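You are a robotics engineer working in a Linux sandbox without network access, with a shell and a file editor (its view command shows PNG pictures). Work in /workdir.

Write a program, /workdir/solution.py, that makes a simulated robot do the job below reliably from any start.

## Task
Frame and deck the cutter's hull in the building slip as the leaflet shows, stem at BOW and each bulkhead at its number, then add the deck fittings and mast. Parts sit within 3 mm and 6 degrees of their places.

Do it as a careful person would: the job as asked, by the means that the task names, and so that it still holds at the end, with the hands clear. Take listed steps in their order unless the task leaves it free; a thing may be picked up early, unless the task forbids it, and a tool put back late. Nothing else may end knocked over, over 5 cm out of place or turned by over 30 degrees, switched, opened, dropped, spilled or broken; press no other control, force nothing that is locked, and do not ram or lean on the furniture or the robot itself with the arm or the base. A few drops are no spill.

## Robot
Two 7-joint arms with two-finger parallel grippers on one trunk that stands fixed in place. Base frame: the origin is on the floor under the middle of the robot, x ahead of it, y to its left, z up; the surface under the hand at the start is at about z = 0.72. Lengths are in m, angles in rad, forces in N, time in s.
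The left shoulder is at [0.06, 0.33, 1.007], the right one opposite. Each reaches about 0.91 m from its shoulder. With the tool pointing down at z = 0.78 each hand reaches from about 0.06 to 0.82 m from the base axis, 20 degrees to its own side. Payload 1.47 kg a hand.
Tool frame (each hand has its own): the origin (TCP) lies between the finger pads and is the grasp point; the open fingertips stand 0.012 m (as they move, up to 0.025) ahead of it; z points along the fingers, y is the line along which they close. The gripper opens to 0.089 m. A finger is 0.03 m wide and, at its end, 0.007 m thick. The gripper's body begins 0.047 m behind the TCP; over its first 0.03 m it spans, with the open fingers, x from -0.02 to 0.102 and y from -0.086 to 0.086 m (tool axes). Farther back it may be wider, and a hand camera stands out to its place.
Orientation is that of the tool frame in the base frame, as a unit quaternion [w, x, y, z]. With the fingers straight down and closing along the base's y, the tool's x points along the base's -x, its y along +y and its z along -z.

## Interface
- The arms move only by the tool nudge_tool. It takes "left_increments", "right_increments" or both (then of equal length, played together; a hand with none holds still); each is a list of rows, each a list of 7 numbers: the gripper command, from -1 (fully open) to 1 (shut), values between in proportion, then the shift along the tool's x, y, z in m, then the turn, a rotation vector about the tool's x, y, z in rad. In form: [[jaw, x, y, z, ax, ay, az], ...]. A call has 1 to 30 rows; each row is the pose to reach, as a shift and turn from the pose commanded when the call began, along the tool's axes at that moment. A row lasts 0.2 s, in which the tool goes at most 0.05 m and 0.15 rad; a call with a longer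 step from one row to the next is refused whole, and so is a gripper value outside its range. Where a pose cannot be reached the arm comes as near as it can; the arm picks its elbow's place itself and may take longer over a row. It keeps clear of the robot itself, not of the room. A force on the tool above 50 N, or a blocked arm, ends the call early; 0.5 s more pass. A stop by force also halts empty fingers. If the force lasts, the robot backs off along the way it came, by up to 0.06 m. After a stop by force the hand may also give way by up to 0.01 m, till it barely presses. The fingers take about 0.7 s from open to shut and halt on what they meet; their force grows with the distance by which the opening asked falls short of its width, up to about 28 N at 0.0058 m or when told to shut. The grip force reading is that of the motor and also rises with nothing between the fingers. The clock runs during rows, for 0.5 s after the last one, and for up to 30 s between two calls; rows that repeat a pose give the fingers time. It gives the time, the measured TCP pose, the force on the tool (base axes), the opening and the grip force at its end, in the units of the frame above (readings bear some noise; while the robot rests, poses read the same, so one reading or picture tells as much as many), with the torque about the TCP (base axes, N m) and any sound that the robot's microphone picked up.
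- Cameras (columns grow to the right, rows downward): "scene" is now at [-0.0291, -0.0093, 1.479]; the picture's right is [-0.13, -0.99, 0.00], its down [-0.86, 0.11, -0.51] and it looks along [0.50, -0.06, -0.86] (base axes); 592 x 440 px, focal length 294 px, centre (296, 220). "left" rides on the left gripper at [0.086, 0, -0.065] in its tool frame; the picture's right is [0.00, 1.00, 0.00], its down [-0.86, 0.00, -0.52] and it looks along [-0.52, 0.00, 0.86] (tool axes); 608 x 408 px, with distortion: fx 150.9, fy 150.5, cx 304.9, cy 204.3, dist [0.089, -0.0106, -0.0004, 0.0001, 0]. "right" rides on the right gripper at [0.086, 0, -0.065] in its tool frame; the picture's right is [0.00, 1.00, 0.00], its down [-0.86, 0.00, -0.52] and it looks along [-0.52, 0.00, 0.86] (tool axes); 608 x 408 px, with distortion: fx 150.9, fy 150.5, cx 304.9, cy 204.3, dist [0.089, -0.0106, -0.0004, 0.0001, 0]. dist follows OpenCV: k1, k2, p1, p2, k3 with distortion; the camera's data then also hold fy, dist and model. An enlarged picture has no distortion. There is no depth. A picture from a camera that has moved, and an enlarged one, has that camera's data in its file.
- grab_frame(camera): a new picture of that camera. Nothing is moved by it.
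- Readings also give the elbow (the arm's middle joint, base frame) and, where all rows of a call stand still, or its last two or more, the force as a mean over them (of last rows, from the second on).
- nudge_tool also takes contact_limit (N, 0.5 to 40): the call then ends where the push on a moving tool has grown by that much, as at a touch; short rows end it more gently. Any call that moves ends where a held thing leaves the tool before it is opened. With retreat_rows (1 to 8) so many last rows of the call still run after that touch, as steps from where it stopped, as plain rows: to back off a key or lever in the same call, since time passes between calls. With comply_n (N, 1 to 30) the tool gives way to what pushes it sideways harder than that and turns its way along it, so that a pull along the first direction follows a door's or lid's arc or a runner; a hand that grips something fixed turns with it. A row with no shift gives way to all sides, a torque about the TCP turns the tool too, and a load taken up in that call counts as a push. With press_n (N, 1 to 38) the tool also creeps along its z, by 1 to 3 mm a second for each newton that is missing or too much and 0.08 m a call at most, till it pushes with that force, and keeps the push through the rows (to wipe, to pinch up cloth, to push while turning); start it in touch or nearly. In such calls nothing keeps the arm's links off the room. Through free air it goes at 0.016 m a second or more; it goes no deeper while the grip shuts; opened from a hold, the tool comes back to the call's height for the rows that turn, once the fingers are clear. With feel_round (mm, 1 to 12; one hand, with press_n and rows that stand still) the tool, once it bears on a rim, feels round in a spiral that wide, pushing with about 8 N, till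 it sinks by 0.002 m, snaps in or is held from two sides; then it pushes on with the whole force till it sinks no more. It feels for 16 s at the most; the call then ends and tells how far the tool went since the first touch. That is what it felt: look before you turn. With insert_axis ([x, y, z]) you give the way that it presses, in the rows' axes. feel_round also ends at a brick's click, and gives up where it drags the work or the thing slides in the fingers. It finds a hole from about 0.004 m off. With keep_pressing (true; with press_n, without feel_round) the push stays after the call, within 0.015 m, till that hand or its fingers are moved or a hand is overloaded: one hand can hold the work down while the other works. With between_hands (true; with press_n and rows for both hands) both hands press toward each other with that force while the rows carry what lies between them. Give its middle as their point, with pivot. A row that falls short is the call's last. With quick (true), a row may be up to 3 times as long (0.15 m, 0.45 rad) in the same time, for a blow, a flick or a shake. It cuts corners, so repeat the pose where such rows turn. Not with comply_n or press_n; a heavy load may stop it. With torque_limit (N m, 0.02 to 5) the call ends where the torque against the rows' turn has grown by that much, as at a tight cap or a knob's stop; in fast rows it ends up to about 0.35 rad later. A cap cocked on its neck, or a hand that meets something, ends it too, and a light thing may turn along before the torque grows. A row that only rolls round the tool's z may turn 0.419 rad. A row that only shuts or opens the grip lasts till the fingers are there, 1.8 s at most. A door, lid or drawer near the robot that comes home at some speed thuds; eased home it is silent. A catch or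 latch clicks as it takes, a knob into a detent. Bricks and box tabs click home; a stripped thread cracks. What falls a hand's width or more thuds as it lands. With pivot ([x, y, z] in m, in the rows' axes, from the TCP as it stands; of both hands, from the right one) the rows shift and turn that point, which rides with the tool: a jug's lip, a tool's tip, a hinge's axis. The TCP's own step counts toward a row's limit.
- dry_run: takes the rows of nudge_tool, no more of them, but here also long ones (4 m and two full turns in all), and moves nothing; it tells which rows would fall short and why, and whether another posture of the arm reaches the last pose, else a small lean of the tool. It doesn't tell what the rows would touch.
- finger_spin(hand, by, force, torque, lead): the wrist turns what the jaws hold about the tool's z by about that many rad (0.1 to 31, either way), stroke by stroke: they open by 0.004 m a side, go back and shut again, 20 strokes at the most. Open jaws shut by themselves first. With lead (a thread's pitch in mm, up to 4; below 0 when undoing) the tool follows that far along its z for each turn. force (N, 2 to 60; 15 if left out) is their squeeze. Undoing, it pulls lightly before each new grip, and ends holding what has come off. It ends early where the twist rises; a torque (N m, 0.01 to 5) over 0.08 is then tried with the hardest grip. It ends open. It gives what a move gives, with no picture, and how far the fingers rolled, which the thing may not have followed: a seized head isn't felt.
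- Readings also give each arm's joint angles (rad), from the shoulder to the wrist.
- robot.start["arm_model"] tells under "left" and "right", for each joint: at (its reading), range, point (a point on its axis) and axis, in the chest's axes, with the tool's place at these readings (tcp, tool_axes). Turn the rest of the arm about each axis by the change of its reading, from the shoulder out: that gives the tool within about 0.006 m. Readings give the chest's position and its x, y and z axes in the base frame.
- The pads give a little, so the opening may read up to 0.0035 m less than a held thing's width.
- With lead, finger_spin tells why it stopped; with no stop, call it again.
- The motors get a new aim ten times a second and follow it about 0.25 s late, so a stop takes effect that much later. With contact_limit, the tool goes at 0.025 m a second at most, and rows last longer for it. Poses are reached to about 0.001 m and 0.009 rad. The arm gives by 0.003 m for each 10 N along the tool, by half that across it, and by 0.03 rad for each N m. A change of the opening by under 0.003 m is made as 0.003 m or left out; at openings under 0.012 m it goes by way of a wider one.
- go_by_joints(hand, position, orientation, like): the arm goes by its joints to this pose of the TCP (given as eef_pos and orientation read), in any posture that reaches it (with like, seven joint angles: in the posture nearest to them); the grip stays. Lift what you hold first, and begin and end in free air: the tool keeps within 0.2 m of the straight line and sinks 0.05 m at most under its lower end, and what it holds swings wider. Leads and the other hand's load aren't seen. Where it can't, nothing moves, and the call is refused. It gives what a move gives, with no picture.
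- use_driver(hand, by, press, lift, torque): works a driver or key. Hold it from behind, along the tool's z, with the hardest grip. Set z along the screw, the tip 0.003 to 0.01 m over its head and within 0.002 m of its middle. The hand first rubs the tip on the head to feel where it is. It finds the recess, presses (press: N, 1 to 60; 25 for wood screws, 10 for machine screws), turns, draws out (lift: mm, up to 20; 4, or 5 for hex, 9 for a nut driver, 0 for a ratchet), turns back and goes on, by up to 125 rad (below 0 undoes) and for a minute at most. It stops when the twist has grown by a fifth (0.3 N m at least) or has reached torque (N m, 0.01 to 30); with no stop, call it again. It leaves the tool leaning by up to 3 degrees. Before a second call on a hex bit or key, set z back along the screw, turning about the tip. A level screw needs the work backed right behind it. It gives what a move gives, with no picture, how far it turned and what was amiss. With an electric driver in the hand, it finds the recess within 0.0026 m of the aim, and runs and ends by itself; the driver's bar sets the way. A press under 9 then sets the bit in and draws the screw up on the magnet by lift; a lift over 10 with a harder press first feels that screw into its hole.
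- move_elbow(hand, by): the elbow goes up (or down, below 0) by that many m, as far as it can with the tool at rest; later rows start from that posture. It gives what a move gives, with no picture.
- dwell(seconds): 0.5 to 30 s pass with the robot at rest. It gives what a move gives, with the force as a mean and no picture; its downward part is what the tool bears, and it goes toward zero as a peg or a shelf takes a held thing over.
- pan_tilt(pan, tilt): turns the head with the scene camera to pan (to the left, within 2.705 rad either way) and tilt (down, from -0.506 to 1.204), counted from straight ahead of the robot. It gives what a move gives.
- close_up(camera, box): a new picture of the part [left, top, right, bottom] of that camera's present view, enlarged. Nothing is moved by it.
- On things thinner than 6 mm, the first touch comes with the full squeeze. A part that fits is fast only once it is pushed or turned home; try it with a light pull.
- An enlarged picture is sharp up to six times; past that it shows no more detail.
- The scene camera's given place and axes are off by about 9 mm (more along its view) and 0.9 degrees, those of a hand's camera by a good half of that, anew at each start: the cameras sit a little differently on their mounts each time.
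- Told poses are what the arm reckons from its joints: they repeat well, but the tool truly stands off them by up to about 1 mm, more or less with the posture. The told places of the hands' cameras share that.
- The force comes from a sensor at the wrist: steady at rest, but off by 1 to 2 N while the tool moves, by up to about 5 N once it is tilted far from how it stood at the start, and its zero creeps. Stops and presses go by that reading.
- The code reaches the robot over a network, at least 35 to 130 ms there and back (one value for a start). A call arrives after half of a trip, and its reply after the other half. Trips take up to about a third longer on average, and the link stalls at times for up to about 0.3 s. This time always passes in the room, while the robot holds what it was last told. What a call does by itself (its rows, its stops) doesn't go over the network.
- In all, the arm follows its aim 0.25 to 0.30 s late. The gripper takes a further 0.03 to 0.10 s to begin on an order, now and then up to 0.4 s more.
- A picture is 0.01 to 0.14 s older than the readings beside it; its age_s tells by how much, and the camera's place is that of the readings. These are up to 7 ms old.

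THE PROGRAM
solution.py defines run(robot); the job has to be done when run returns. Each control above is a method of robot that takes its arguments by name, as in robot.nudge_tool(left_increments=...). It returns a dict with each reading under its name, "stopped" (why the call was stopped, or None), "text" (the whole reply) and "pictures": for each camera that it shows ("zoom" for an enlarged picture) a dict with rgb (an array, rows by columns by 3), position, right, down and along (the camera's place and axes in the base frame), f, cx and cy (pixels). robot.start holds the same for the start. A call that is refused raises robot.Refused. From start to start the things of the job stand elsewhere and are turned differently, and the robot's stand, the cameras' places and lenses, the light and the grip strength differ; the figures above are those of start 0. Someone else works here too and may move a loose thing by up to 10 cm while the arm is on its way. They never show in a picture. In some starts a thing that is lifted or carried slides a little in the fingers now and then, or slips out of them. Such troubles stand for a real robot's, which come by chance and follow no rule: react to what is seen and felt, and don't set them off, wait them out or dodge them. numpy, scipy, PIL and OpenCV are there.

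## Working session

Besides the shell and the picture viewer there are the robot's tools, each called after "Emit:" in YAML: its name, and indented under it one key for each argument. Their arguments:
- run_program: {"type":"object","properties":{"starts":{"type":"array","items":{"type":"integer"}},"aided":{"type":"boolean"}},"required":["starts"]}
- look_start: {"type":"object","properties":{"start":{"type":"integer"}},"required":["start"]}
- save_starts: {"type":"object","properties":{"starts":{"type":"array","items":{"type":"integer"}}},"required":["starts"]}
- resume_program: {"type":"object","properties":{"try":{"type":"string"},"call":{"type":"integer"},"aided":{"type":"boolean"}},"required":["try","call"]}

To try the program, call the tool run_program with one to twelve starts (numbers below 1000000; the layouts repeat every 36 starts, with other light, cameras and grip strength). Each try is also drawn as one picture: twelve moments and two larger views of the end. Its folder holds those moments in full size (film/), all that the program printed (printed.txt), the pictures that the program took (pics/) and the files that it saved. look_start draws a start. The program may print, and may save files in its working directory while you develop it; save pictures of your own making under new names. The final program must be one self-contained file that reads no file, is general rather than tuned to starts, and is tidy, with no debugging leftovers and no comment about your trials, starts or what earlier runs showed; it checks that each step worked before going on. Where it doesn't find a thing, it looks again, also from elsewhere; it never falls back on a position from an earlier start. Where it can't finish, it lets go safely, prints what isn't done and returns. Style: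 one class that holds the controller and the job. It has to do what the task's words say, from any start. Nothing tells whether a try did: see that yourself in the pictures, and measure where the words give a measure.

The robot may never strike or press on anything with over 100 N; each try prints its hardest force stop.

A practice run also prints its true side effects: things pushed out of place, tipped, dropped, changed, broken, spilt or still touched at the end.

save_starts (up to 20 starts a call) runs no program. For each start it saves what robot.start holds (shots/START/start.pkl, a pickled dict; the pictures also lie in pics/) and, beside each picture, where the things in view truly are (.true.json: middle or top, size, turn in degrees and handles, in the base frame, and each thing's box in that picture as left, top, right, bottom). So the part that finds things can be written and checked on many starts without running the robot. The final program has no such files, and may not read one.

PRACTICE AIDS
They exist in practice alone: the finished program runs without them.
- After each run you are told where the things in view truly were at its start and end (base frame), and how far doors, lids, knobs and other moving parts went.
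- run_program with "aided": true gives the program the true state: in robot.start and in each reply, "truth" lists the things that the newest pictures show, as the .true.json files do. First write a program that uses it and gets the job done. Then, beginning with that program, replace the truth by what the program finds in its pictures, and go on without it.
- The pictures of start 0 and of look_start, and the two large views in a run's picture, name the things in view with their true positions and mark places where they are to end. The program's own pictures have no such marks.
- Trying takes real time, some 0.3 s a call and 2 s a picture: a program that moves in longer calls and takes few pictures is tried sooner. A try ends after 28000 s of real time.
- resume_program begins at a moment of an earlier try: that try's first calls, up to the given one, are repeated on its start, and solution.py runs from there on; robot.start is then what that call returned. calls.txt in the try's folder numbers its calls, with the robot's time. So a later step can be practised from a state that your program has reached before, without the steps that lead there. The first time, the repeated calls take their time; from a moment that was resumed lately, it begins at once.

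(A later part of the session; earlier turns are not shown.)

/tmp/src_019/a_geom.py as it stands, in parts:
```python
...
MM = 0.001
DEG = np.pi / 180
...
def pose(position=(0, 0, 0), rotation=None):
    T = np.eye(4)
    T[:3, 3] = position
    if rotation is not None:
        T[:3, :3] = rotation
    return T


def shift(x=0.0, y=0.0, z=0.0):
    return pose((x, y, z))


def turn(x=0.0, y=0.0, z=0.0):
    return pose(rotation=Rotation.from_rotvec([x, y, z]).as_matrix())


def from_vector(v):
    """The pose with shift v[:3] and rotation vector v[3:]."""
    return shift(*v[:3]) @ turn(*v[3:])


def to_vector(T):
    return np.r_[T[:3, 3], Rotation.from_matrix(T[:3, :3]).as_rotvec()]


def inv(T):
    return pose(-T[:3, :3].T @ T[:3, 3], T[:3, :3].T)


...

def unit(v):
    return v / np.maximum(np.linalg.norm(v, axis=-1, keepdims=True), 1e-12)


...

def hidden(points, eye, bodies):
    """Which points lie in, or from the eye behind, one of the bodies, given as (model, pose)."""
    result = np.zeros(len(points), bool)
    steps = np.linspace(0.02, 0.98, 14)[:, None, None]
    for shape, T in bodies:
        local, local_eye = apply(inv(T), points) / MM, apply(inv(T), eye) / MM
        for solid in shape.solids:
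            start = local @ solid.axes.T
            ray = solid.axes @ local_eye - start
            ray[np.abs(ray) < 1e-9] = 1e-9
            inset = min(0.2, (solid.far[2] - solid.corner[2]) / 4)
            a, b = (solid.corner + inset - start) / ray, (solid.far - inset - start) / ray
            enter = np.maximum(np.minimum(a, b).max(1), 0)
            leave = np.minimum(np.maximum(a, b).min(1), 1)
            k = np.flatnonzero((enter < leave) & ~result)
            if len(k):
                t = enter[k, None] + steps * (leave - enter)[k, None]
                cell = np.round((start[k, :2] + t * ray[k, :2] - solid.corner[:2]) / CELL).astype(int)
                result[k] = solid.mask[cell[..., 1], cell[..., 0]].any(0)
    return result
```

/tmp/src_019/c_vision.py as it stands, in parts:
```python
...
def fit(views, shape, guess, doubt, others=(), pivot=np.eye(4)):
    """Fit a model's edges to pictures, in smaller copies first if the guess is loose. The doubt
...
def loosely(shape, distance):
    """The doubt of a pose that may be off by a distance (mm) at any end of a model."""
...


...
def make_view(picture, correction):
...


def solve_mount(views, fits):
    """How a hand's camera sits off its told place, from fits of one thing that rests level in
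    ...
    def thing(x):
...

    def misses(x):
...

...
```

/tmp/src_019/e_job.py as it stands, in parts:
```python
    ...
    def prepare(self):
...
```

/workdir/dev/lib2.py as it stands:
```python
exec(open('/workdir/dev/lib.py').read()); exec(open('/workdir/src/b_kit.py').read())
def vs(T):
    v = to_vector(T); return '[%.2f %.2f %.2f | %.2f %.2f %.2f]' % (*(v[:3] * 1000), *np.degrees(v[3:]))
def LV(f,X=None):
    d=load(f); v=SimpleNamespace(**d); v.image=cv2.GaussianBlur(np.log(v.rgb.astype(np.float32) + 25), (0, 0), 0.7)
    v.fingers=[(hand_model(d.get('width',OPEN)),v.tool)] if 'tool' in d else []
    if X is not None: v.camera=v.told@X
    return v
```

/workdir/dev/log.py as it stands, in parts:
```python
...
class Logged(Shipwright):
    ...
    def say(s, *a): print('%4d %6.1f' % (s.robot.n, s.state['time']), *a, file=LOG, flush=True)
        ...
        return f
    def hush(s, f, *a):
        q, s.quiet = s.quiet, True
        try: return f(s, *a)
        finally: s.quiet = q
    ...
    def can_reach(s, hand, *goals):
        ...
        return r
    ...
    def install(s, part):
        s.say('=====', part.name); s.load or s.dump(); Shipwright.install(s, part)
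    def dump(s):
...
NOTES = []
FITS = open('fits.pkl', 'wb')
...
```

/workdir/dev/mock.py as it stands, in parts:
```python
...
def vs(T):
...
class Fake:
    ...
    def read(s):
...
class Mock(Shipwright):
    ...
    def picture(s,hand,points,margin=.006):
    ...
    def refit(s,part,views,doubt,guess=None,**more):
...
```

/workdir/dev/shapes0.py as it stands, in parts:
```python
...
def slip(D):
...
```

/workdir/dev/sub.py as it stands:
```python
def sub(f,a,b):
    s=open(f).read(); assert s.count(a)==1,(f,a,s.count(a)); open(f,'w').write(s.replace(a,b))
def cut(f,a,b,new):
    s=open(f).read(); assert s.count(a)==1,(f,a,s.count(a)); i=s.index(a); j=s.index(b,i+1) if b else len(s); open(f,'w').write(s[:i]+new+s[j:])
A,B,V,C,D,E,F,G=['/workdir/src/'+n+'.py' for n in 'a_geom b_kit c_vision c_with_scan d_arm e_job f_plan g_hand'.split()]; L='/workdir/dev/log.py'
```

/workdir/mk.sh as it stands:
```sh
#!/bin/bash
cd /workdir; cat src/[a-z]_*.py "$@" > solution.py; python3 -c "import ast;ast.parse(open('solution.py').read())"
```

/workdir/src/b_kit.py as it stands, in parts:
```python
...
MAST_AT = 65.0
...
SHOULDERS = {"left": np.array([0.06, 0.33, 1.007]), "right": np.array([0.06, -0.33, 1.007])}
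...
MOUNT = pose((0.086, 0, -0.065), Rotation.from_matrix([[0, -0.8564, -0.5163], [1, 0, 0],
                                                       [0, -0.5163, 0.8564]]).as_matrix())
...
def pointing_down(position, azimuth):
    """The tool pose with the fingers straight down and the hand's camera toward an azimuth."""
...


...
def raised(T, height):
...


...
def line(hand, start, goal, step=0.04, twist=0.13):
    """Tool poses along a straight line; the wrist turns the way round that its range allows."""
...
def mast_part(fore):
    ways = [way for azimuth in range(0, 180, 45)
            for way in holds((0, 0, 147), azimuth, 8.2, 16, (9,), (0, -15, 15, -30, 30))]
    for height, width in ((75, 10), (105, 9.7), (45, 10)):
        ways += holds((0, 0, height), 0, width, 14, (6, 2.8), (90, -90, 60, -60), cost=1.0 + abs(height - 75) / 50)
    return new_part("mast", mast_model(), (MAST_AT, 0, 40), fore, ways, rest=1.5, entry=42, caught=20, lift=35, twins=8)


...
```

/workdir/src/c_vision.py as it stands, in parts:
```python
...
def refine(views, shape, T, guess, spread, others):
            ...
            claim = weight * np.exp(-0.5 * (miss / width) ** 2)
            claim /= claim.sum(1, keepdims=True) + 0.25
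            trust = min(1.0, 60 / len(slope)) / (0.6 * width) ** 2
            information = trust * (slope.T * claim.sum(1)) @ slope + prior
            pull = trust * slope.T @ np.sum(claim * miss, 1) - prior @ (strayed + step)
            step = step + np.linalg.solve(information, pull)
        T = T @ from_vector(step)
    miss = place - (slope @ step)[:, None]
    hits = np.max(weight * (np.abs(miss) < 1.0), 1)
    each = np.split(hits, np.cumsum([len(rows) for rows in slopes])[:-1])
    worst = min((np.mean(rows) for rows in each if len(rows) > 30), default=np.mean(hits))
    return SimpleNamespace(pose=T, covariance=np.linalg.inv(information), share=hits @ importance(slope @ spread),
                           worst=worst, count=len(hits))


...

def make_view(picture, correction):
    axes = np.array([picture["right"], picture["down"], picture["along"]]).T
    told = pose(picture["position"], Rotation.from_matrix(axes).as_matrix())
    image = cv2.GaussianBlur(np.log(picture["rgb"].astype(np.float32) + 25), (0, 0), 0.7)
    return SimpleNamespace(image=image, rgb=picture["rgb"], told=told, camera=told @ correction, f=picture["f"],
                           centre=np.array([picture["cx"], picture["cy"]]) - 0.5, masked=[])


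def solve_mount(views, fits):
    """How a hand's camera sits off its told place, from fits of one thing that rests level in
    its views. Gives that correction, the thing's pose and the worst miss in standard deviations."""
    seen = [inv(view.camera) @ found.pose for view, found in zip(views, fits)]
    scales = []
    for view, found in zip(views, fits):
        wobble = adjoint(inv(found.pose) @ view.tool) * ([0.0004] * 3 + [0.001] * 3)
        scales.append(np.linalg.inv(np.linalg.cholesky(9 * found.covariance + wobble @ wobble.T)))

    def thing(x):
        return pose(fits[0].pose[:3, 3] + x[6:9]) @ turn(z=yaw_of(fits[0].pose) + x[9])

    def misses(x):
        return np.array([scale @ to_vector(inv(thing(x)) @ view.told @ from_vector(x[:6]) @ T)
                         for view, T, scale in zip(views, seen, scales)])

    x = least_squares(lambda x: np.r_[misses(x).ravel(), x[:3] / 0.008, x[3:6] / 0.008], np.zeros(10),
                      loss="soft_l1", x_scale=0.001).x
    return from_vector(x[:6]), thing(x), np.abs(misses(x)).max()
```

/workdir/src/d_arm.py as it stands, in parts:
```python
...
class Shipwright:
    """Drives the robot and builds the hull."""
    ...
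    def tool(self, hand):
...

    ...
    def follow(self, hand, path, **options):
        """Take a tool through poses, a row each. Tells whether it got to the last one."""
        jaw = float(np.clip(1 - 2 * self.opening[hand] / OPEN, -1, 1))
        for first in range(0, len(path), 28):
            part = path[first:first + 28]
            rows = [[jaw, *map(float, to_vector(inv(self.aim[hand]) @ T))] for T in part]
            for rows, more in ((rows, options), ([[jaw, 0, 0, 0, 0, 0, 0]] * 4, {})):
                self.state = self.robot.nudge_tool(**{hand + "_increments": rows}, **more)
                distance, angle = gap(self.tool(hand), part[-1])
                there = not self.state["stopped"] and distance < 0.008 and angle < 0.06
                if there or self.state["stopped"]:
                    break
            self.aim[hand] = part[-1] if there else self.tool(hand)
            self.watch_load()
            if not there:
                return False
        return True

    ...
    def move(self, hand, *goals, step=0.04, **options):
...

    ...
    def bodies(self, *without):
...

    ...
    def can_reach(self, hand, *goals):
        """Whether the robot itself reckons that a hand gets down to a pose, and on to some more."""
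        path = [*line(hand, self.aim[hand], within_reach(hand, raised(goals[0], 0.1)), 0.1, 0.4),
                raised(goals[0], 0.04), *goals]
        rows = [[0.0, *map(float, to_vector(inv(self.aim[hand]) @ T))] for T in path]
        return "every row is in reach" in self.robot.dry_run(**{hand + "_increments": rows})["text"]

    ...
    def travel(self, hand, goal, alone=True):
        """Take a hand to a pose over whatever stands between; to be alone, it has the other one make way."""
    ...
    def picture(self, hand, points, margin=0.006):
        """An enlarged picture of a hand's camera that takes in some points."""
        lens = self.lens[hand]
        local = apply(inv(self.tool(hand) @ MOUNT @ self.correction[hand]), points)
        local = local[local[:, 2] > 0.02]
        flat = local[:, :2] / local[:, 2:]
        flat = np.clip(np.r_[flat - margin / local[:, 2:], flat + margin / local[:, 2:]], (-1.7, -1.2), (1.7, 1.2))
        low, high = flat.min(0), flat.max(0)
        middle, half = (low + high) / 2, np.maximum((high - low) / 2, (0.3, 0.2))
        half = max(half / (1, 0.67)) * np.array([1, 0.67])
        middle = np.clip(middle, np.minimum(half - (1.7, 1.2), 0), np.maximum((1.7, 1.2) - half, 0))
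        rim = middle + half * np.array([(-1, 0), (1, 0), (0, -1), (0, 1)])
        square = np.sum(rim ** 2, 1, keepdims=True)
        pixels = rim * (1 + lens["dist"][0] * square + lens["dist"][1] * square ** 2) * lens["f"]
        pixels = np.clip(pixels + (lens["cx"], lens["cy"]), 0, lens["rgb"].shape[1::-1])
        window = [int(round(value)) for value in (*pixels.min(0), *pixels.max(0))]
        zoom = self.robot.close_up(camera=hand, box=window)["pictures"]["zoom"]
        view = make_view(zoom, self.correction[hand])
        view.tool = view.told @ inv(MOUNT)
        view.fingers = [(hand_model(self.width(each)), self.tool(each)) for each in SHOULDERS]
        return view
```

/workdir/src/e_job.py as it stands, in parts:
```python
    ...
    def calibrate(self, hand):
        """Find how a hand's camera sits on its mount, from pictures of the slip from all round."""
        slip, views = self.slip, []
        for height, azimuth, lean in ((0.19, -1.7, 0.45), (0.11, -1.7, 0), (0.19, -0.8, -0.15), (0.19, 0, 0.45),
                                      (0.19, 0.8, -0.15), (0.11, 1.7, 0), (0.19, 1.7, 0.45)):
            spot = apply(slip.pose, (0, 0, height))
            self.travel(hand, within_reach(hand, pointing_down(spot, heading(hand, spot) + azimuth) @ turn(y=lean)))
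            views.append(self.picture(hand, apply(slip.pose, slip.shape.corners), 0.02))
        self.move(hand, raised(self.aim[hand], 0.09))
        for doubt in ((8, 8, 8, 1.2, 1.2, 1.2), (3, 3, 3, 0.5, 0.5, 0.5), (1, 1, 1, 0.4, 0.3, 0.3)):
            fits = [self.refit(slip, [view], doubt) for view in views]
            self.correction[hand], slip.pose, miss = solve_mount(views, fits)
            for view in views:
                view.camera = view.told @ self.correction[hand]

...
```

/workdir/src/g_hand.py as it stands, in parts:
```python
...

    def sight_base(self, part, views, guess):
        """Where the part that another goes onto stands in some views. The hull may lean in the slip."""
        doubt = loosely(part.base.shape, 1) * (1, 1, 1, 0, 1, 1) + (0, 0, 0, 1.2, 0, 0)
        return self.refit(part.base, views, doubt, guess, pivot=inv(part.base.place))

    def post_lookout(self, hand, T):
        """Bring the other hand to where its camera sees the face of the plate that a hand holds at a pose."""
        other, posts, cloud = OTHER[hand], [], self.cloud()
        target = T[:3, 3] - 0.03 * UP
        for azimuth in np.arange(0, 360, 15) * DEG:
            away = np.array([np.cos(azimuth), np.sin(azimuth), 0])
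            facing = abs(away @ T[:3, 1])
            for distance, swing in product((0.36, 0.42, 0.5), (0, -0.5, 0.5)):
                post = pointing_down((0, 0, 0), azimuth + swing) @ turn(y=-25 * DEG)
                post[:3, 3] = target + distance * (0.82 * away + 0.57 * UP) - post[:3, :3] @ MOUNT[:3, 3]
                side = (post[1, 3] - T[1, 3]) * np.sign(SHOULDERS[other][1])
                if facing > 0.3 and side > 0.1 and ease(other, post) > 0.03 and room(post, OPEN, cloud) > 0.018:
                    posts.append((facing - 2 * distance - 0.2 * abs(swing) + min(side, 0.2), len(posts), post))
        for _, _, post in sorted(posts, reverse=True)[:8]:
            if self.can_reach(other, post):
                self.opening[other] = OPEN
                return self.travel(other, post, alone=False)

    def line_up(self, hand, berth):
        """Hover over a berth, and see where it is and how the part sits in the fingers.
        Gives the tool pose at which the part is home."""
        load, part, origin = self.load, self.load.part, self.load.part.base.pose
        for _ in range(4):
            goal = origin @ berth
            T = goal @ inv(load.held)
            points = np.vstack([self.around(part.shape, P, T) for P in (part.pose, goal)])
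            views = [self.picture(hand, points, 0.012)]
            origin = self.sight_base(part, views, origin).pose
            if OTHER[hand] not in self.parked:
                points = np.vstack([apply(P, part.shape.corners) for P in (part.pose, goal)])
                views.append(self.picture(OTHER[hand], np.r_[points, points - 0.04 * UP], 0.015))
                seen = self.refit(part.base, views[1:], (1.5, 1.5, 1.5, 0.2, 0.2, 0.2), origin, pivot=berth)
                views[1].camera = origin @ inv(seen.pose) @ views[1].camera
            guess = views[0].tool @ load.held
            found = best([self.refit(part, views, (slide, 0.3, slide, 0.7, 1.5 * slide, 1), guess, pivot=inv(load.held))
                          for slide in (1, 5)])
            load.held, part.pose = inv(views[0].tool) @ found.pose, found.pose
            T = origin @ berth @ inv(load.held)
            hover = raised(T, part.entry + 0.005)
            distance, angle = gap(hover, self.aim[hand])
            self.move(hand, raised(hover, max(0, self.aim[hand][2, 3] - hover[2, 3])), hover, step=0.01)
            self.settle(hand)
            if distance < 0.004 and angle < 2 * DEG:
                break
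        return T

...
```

View /workdir/runs/021_start8/film.png

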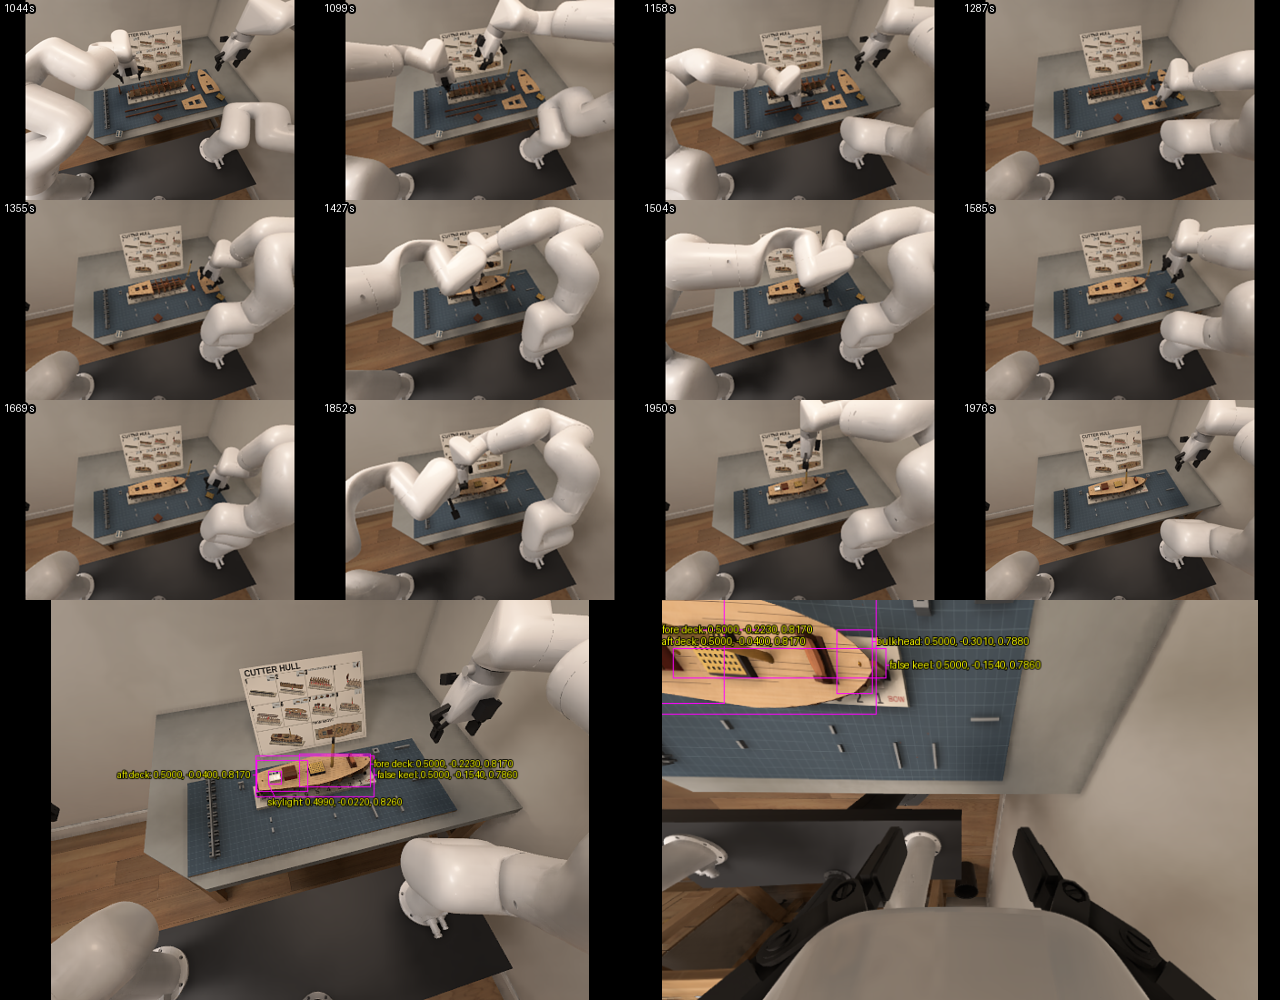

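```bash
cd /workdir && cp -r src /tmp/src_022 && python3 - <<'EOF'
exec(open('dev/sub.py').read())
cut(V,'def make_view(','def solve_mount(','''def make_view(picture, tool, correction):
    image = cv2.GaussianBlur(np.log(picture["rgb"].astype(np.float32) + 25), (0, 0), 0.7)
    return SimpleNamespace(image=image, rgb=picture["rgb"], tool=tool, camera=tool @ MOUNT @ correction, f=picture["f"],
                           centre=np.array([picture["cx"], picture["cy"]]) - 0.5, masked=[])


''')
sub(V,'inv(thing(x)) @ view.told @ from_vector(x[:6]) @ T)','inv(thing(x)) @ view.tool @ MOUNT @ from_vector(x[:6]) @ T)')
sub(V,"sits off its told place,","sits off its mount,")
sub(V,'''Gives that correction, the thing's pose and the worst miss in standard deviations."""''','''Gives that correction and the thing's pose."""''')
sub(V,'return from_vector(x[:6]), thing(x), np.abs(misses(x)).max()','return from_vector(x[:6]), thing(x)')
sub(V,'''    hits = np.max(weight * (np.abs(miss) < 1.0), 1)
''','''    hits = np.max(weight * (np.abs(miss) < np.hypot(1, 0.00025 * np.linalg.norm(slope[:, :3], axis=1))[:, None]), 1)
''')
sub(D,'''        view = make_view(zoom, self.correction[hand])
        view.tool = view.told @ inv(MOUNT)
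''','''        view = make_view(zoom, self.tool(hand), self.correction[hand])
''')
sub(E,'self.correction[hand], slip.pose, miss = solve_mount','self.correction[hand], slip.pose = solve_mount')
sub(E,'view.camera = view.told @ self.correction[hand]','view.camera = view.tool @ MOUNT @ self.correction[hand]')
sub(B,'(MAST_AT, 0, 40), fore','(MAST_AT, 0, 41.7), fore')
sub(A,'def unit(v):','''def increments(start, path):
    """The shifts and turns from a pose to each pose of a path, counted on past half a turn."""
    rows = [np.zeros(6)]
    for T in path:
        row = to_vector(inv(start) @ T)
        if row[3:] @ rows[-1][3:] < -1:
            row[3:] -= 2 * np.pi * unit(row[3:])
        rows.append(row)
    return [row.tolist() for row in rows[1:]]


def unit(v):''')
sub(A,'def hidden(points','''def joined(members):
    """The edges of several models as one, each given with its shift."""
    solids = [SimpleNamespace(**{**vars(solid), "corner": solid.corner + step, "far": solid.far + step})
              for shape, offset in members for solid in shape.solids for step in [solid.axes @ offset / MM]]
    shifted = {name: np.vstack([getattr(shape, name) + offset for shape, offset in members])
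               for name in ("points", "corners")}
    plain = {name: np.concatenate([getattr(shape, name) for shape, _ in members])
             for name in ("tangents", "normals", "breadths", "rounded")}
    return SimpleNamespace(solids=solids, **shifted, **plain)


def hidden(points''')
sub(D,'rows = [[jaw, *map(float, to_vector(inv(self.aim[hand]) @ T))] for T in part]','rows = [[jaw, *row] for row in increments(self.aim[hand], part)]')
sub(D,'rows = [[0.0, *map(float, to_vector(inv(self.aim[hand]) @ T))] for T in path]','rows = [[0.0, *row] for row in increments(self.aim[hand], path)]')
cut(G,'    def sight_base(','    def post_lookout(','''    def sight_base(self, part, views, guess, doubt=None, pivot=None):
        """Where the part that another goes onto stands in some views, by its own edges and, unless they
        have play, by those of the parts on it. The hull may lean in the slip."""
        base = part.base
        members = [base] + [other for other in self.parts if other.done and other.base is base and part.kind != "frame"]
        shape = joined([(member.shape, (member.place - base.place)[:3, 3]) for member in members])
        if doubt is None:
            doubt, pivot = loosely(shape, 1) * (1, 1, 1, 0, 1, 1) + (0, 0, 0, 1.2, 0, 0), inv(base.place)
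        return fit(views, shape, guess, doubt, self.bodies(*members), pivot)

''')
sub(G,'seen = self.refit(part.base, views[1:], (1.5, 1.5, 1.5, 0.2, 0.2, 0.2), origin, pivot=berth)','seen = self.sight_base(part, views[1:], origin, (1.5, 1.5, 1.5, 0.2, 0.2, 0.2), berth)')
sub(L,"    def hush(s,","""    def sight_base(s, part, views, guess, doubt=None, pivot=None):
        f = Shipwright.sight_base(s, part, views, guess, doubt, pivot)
        s.say('   base', part.base.name, 'v%s' % [v.n for v in views], 'd', vs(inv(guess) @ f.pose), 'sh %.2f/%.2f n %d' % (f.share, f.worst, f.count), 'sd', ' '.join('%.2f' % x for x in np.sqrt(np.diag(f.covariance)) / ([MM] * 3 + [DEG] * 3)))
        pickle.dump((part.base.name, [v.n for v in views], guess, f.pose, doubt, {'base_of': part.name}), FITS); FITS.flush(); return f
    def hush(s,""")
sub(L,"s.say('=====', part.name); s.load","s.say('=====', part.name, *[np.round(s.state[h + '_joint angles'], 1) for h in SHOULDERS]); s.load")
EOF
grep -n "told" src/*.py dev/mock.py dev/lib.py dev/lib2.py | cut -c1-170; cat dev/mock.py | head -70
```

```text
dev/lib2.py:7:    if X is not None: v.camera=v.told@X
# kinematic mock: no pictures; checks logic, clearances and route choices
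import sys,glob,pickle,time
exec(''.join(open(f).read() for f in sorted(glob.glob('/workdir/src/[a-z]_*.py'))))
np.set_printoptions(suppress=True,linewidth=200,precision=4,legacy='1.25')
def vs(T):
    v = to_vector(T); return '[%.0f %.0f %.0f | %.0f %.0f %.0f]' % (*(v[:3] * 1000), *np.degrees(v[3:]))
class Fake:
    class Refused(Exception): pass
    def __init__(s,aim):
        s.T=dict(aim); s.w={h:OPEN for h in aim}; s.t=0; s.n=0; s.start=s.read(); s.owner=None
    def read(s):
        d=dict(time=s.t,stopped=None,text='every row is in reach')
        for h,T in s.T.items():
            x,y,z,w=Rotation.from_matrix(T[:3,:3]).as_quat()
            d.update({h+'_eef_pos':T[:3,3].copy(),h+'_orientation':[w,x,y,z],h+'_gripper_width':s.w[h],h+'_contact_force':[0,0,0],h+'_joint angles':[0]*7})
        return d
    def grab_frame(s,camera): return dict(pictures={camera:None})
    def nudge_tool(s,**k):
        s.n+=1
        for h in SHOULDERS:
            rows=k.get(h+'_increments')
            if rows:
                assert 1<=len(rows)<=30
                T0=s.T[h]; last=T0
                for r in rows:
                    T=T0@from_vector(r[1:]); d,a=gap(last,T); assert d<=.0501 and a<=.1501,(d,a); last=T; s.T[h]=T
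                    w=(1-r[0])/2*OPEN; s.w[h]=w if w>0 else s.owner.closing[h]
                    s.owner.audit(h)
                s.t+=.2*len(rows)+.5
        return s.read()
    def dry_run(s,**k): return s.read()
    def go_by_joints(s,hand,position,orientation,like):
        w,x,y,z=orientation; s.T[hand]=pose(position,Rotation.from_quat([x,y,z,w]).as_matrix()); return s.read()
class Mock(Shipwright):
    verbose=True
    def __init__(s,file):
        d=pickle.load(open(file,'rb')); r=Fake(d['aim']); Shipwright.__init__(s,r); r.owner=s; s.closing={}
        for p in [s.slip,*s.parts]: vars(p).update(d['parts'][p.name])
        del d['parts']; vars(s).update(d); s.P={p.name:p for p in s.parts}; s.worst={}; s.cur=None; s._c=None
    def audit(s,h):
        r=s.robot; T=r.T[h]; w=r.w[h]
        fr=sys._getframe(); names=[]
        while fr: names.append(fr.f_code.co_name); fr=fr.f_back
        key='/'.join([n for n in names[::-1] if n in('park','take','hand_over','put','check','set_down','look_twice','seize','post_lookout','line_up','lower','release','travel','open_up','find','true_up','inspect')])
        c=s.cloud(s.cur) if s.cur else s.cloud()
        o=OTHER[h]; vals=dict(env=room(T,w,c),hands=room(T,w,apply(r.T[o],hand_points(r.w[o]))),ease=ease(h,T),floor=lowest_of_hand(T,w)-MAT+.003)
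        if s.load and s.load.hand!=h and 'seize' not in key: vals['load']=room(T,w,apply(s.load.part.pose,s.load.part.shape.skin[::3]))
        if not s.load and s.cur and 'seize' not in key and 'release' not in key: vals['own']=room(T,w,apply(s.cur.pose,s.cur.shape.skin[::3]))
        for k,v in vals.items():
            if v<(.0025 if k!='ease' else .005) and v<s.worst.get((key,h,k),1): s.worst[key,h,k]=v
    def picture(s,hand,points,margin=.006):
        T=s.tool(hand); return SimpleNamespace(tool=T,camera=T@MOUNT)
    def refit(s,part,views,doubt,guess=None,**more):
        return SimpleNamespace(pose=part.pose if guess is None else guess,share=.9,worst=.9,count=500,covariance=np.eye(6)*1e-8)
    def seize(s,part,hand,hold,away):
        s.closing[hand]=hold.width; return Shipwright.seize(s,part,hand,hold,away)
    def plan(s,part):
        t=time.process_time(); r=Shipwright.plan(s,part); grips,berth=r
        print('  PLAN',*[h+' '+vs(o.pose) for h,o in grips],'leans %.0f %.0f'%tuple(180-np.degrees(tilt_of(T@g[1].pose)) for T,g in((part.pose,grips[0]),(part.base.pose@berth,grips[-1]))),'cpu %.1f'%(time.process_time()-t)); return r
    def meet(s, hand, hold):
        Shipwright.meet(s, hand, hold); T = s.load.part.pose; print('  MEET', vs(T), 'leans %.0f %.0f' % tuple(180 - np.degrees(tilt_of(T @ P)) for P in (inv(s.load.held), hold.pose)))
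    def install(s,part):
        print('==',part.name,'tilt %.0f'%np.degrees(tilt_of(part.pose)) if part.pose is not None else None); s.cur=part; s.worst={}; t=s.robot.t
        Shipwright.install(s,part)
        for k,v in s.worst.items(): print('     tight',*k,'%.1f'%(v*1000))
        if not part.done: print('     NOT DONE')
if __name__=='__main__':
    m=Mock(sys.argv[1]); print({p.name:len(p.holds) for p in m.parts})
    for p in m.parts:
        if p.pose is not None and not p.done: m.install(p)
```

```bash
cd /workdir && cat > dev/e12.py <<'EOF'
def main(w):
    w.prepare()
    w.say('missing', [p.name for p in w.parts if not p.sure]); NOTES.append(str([p.name for p in w.parts if not p.sure]))
    w.dump()
    a, b = pointing_down((0.5, -0.27, 1.0), -1.7), pointing_down((0.5, -0.27, 1.0), 1.85)
    w.travel('right', a)
    w.say('reach', w.can_reach('right', raised(b, -0.1)))
    w.say('move', w.move('right', b), len(line('right', a, b)))
EOF
./mk.sh dev/log.py dev/e12.py
```

```text
(no output)
```

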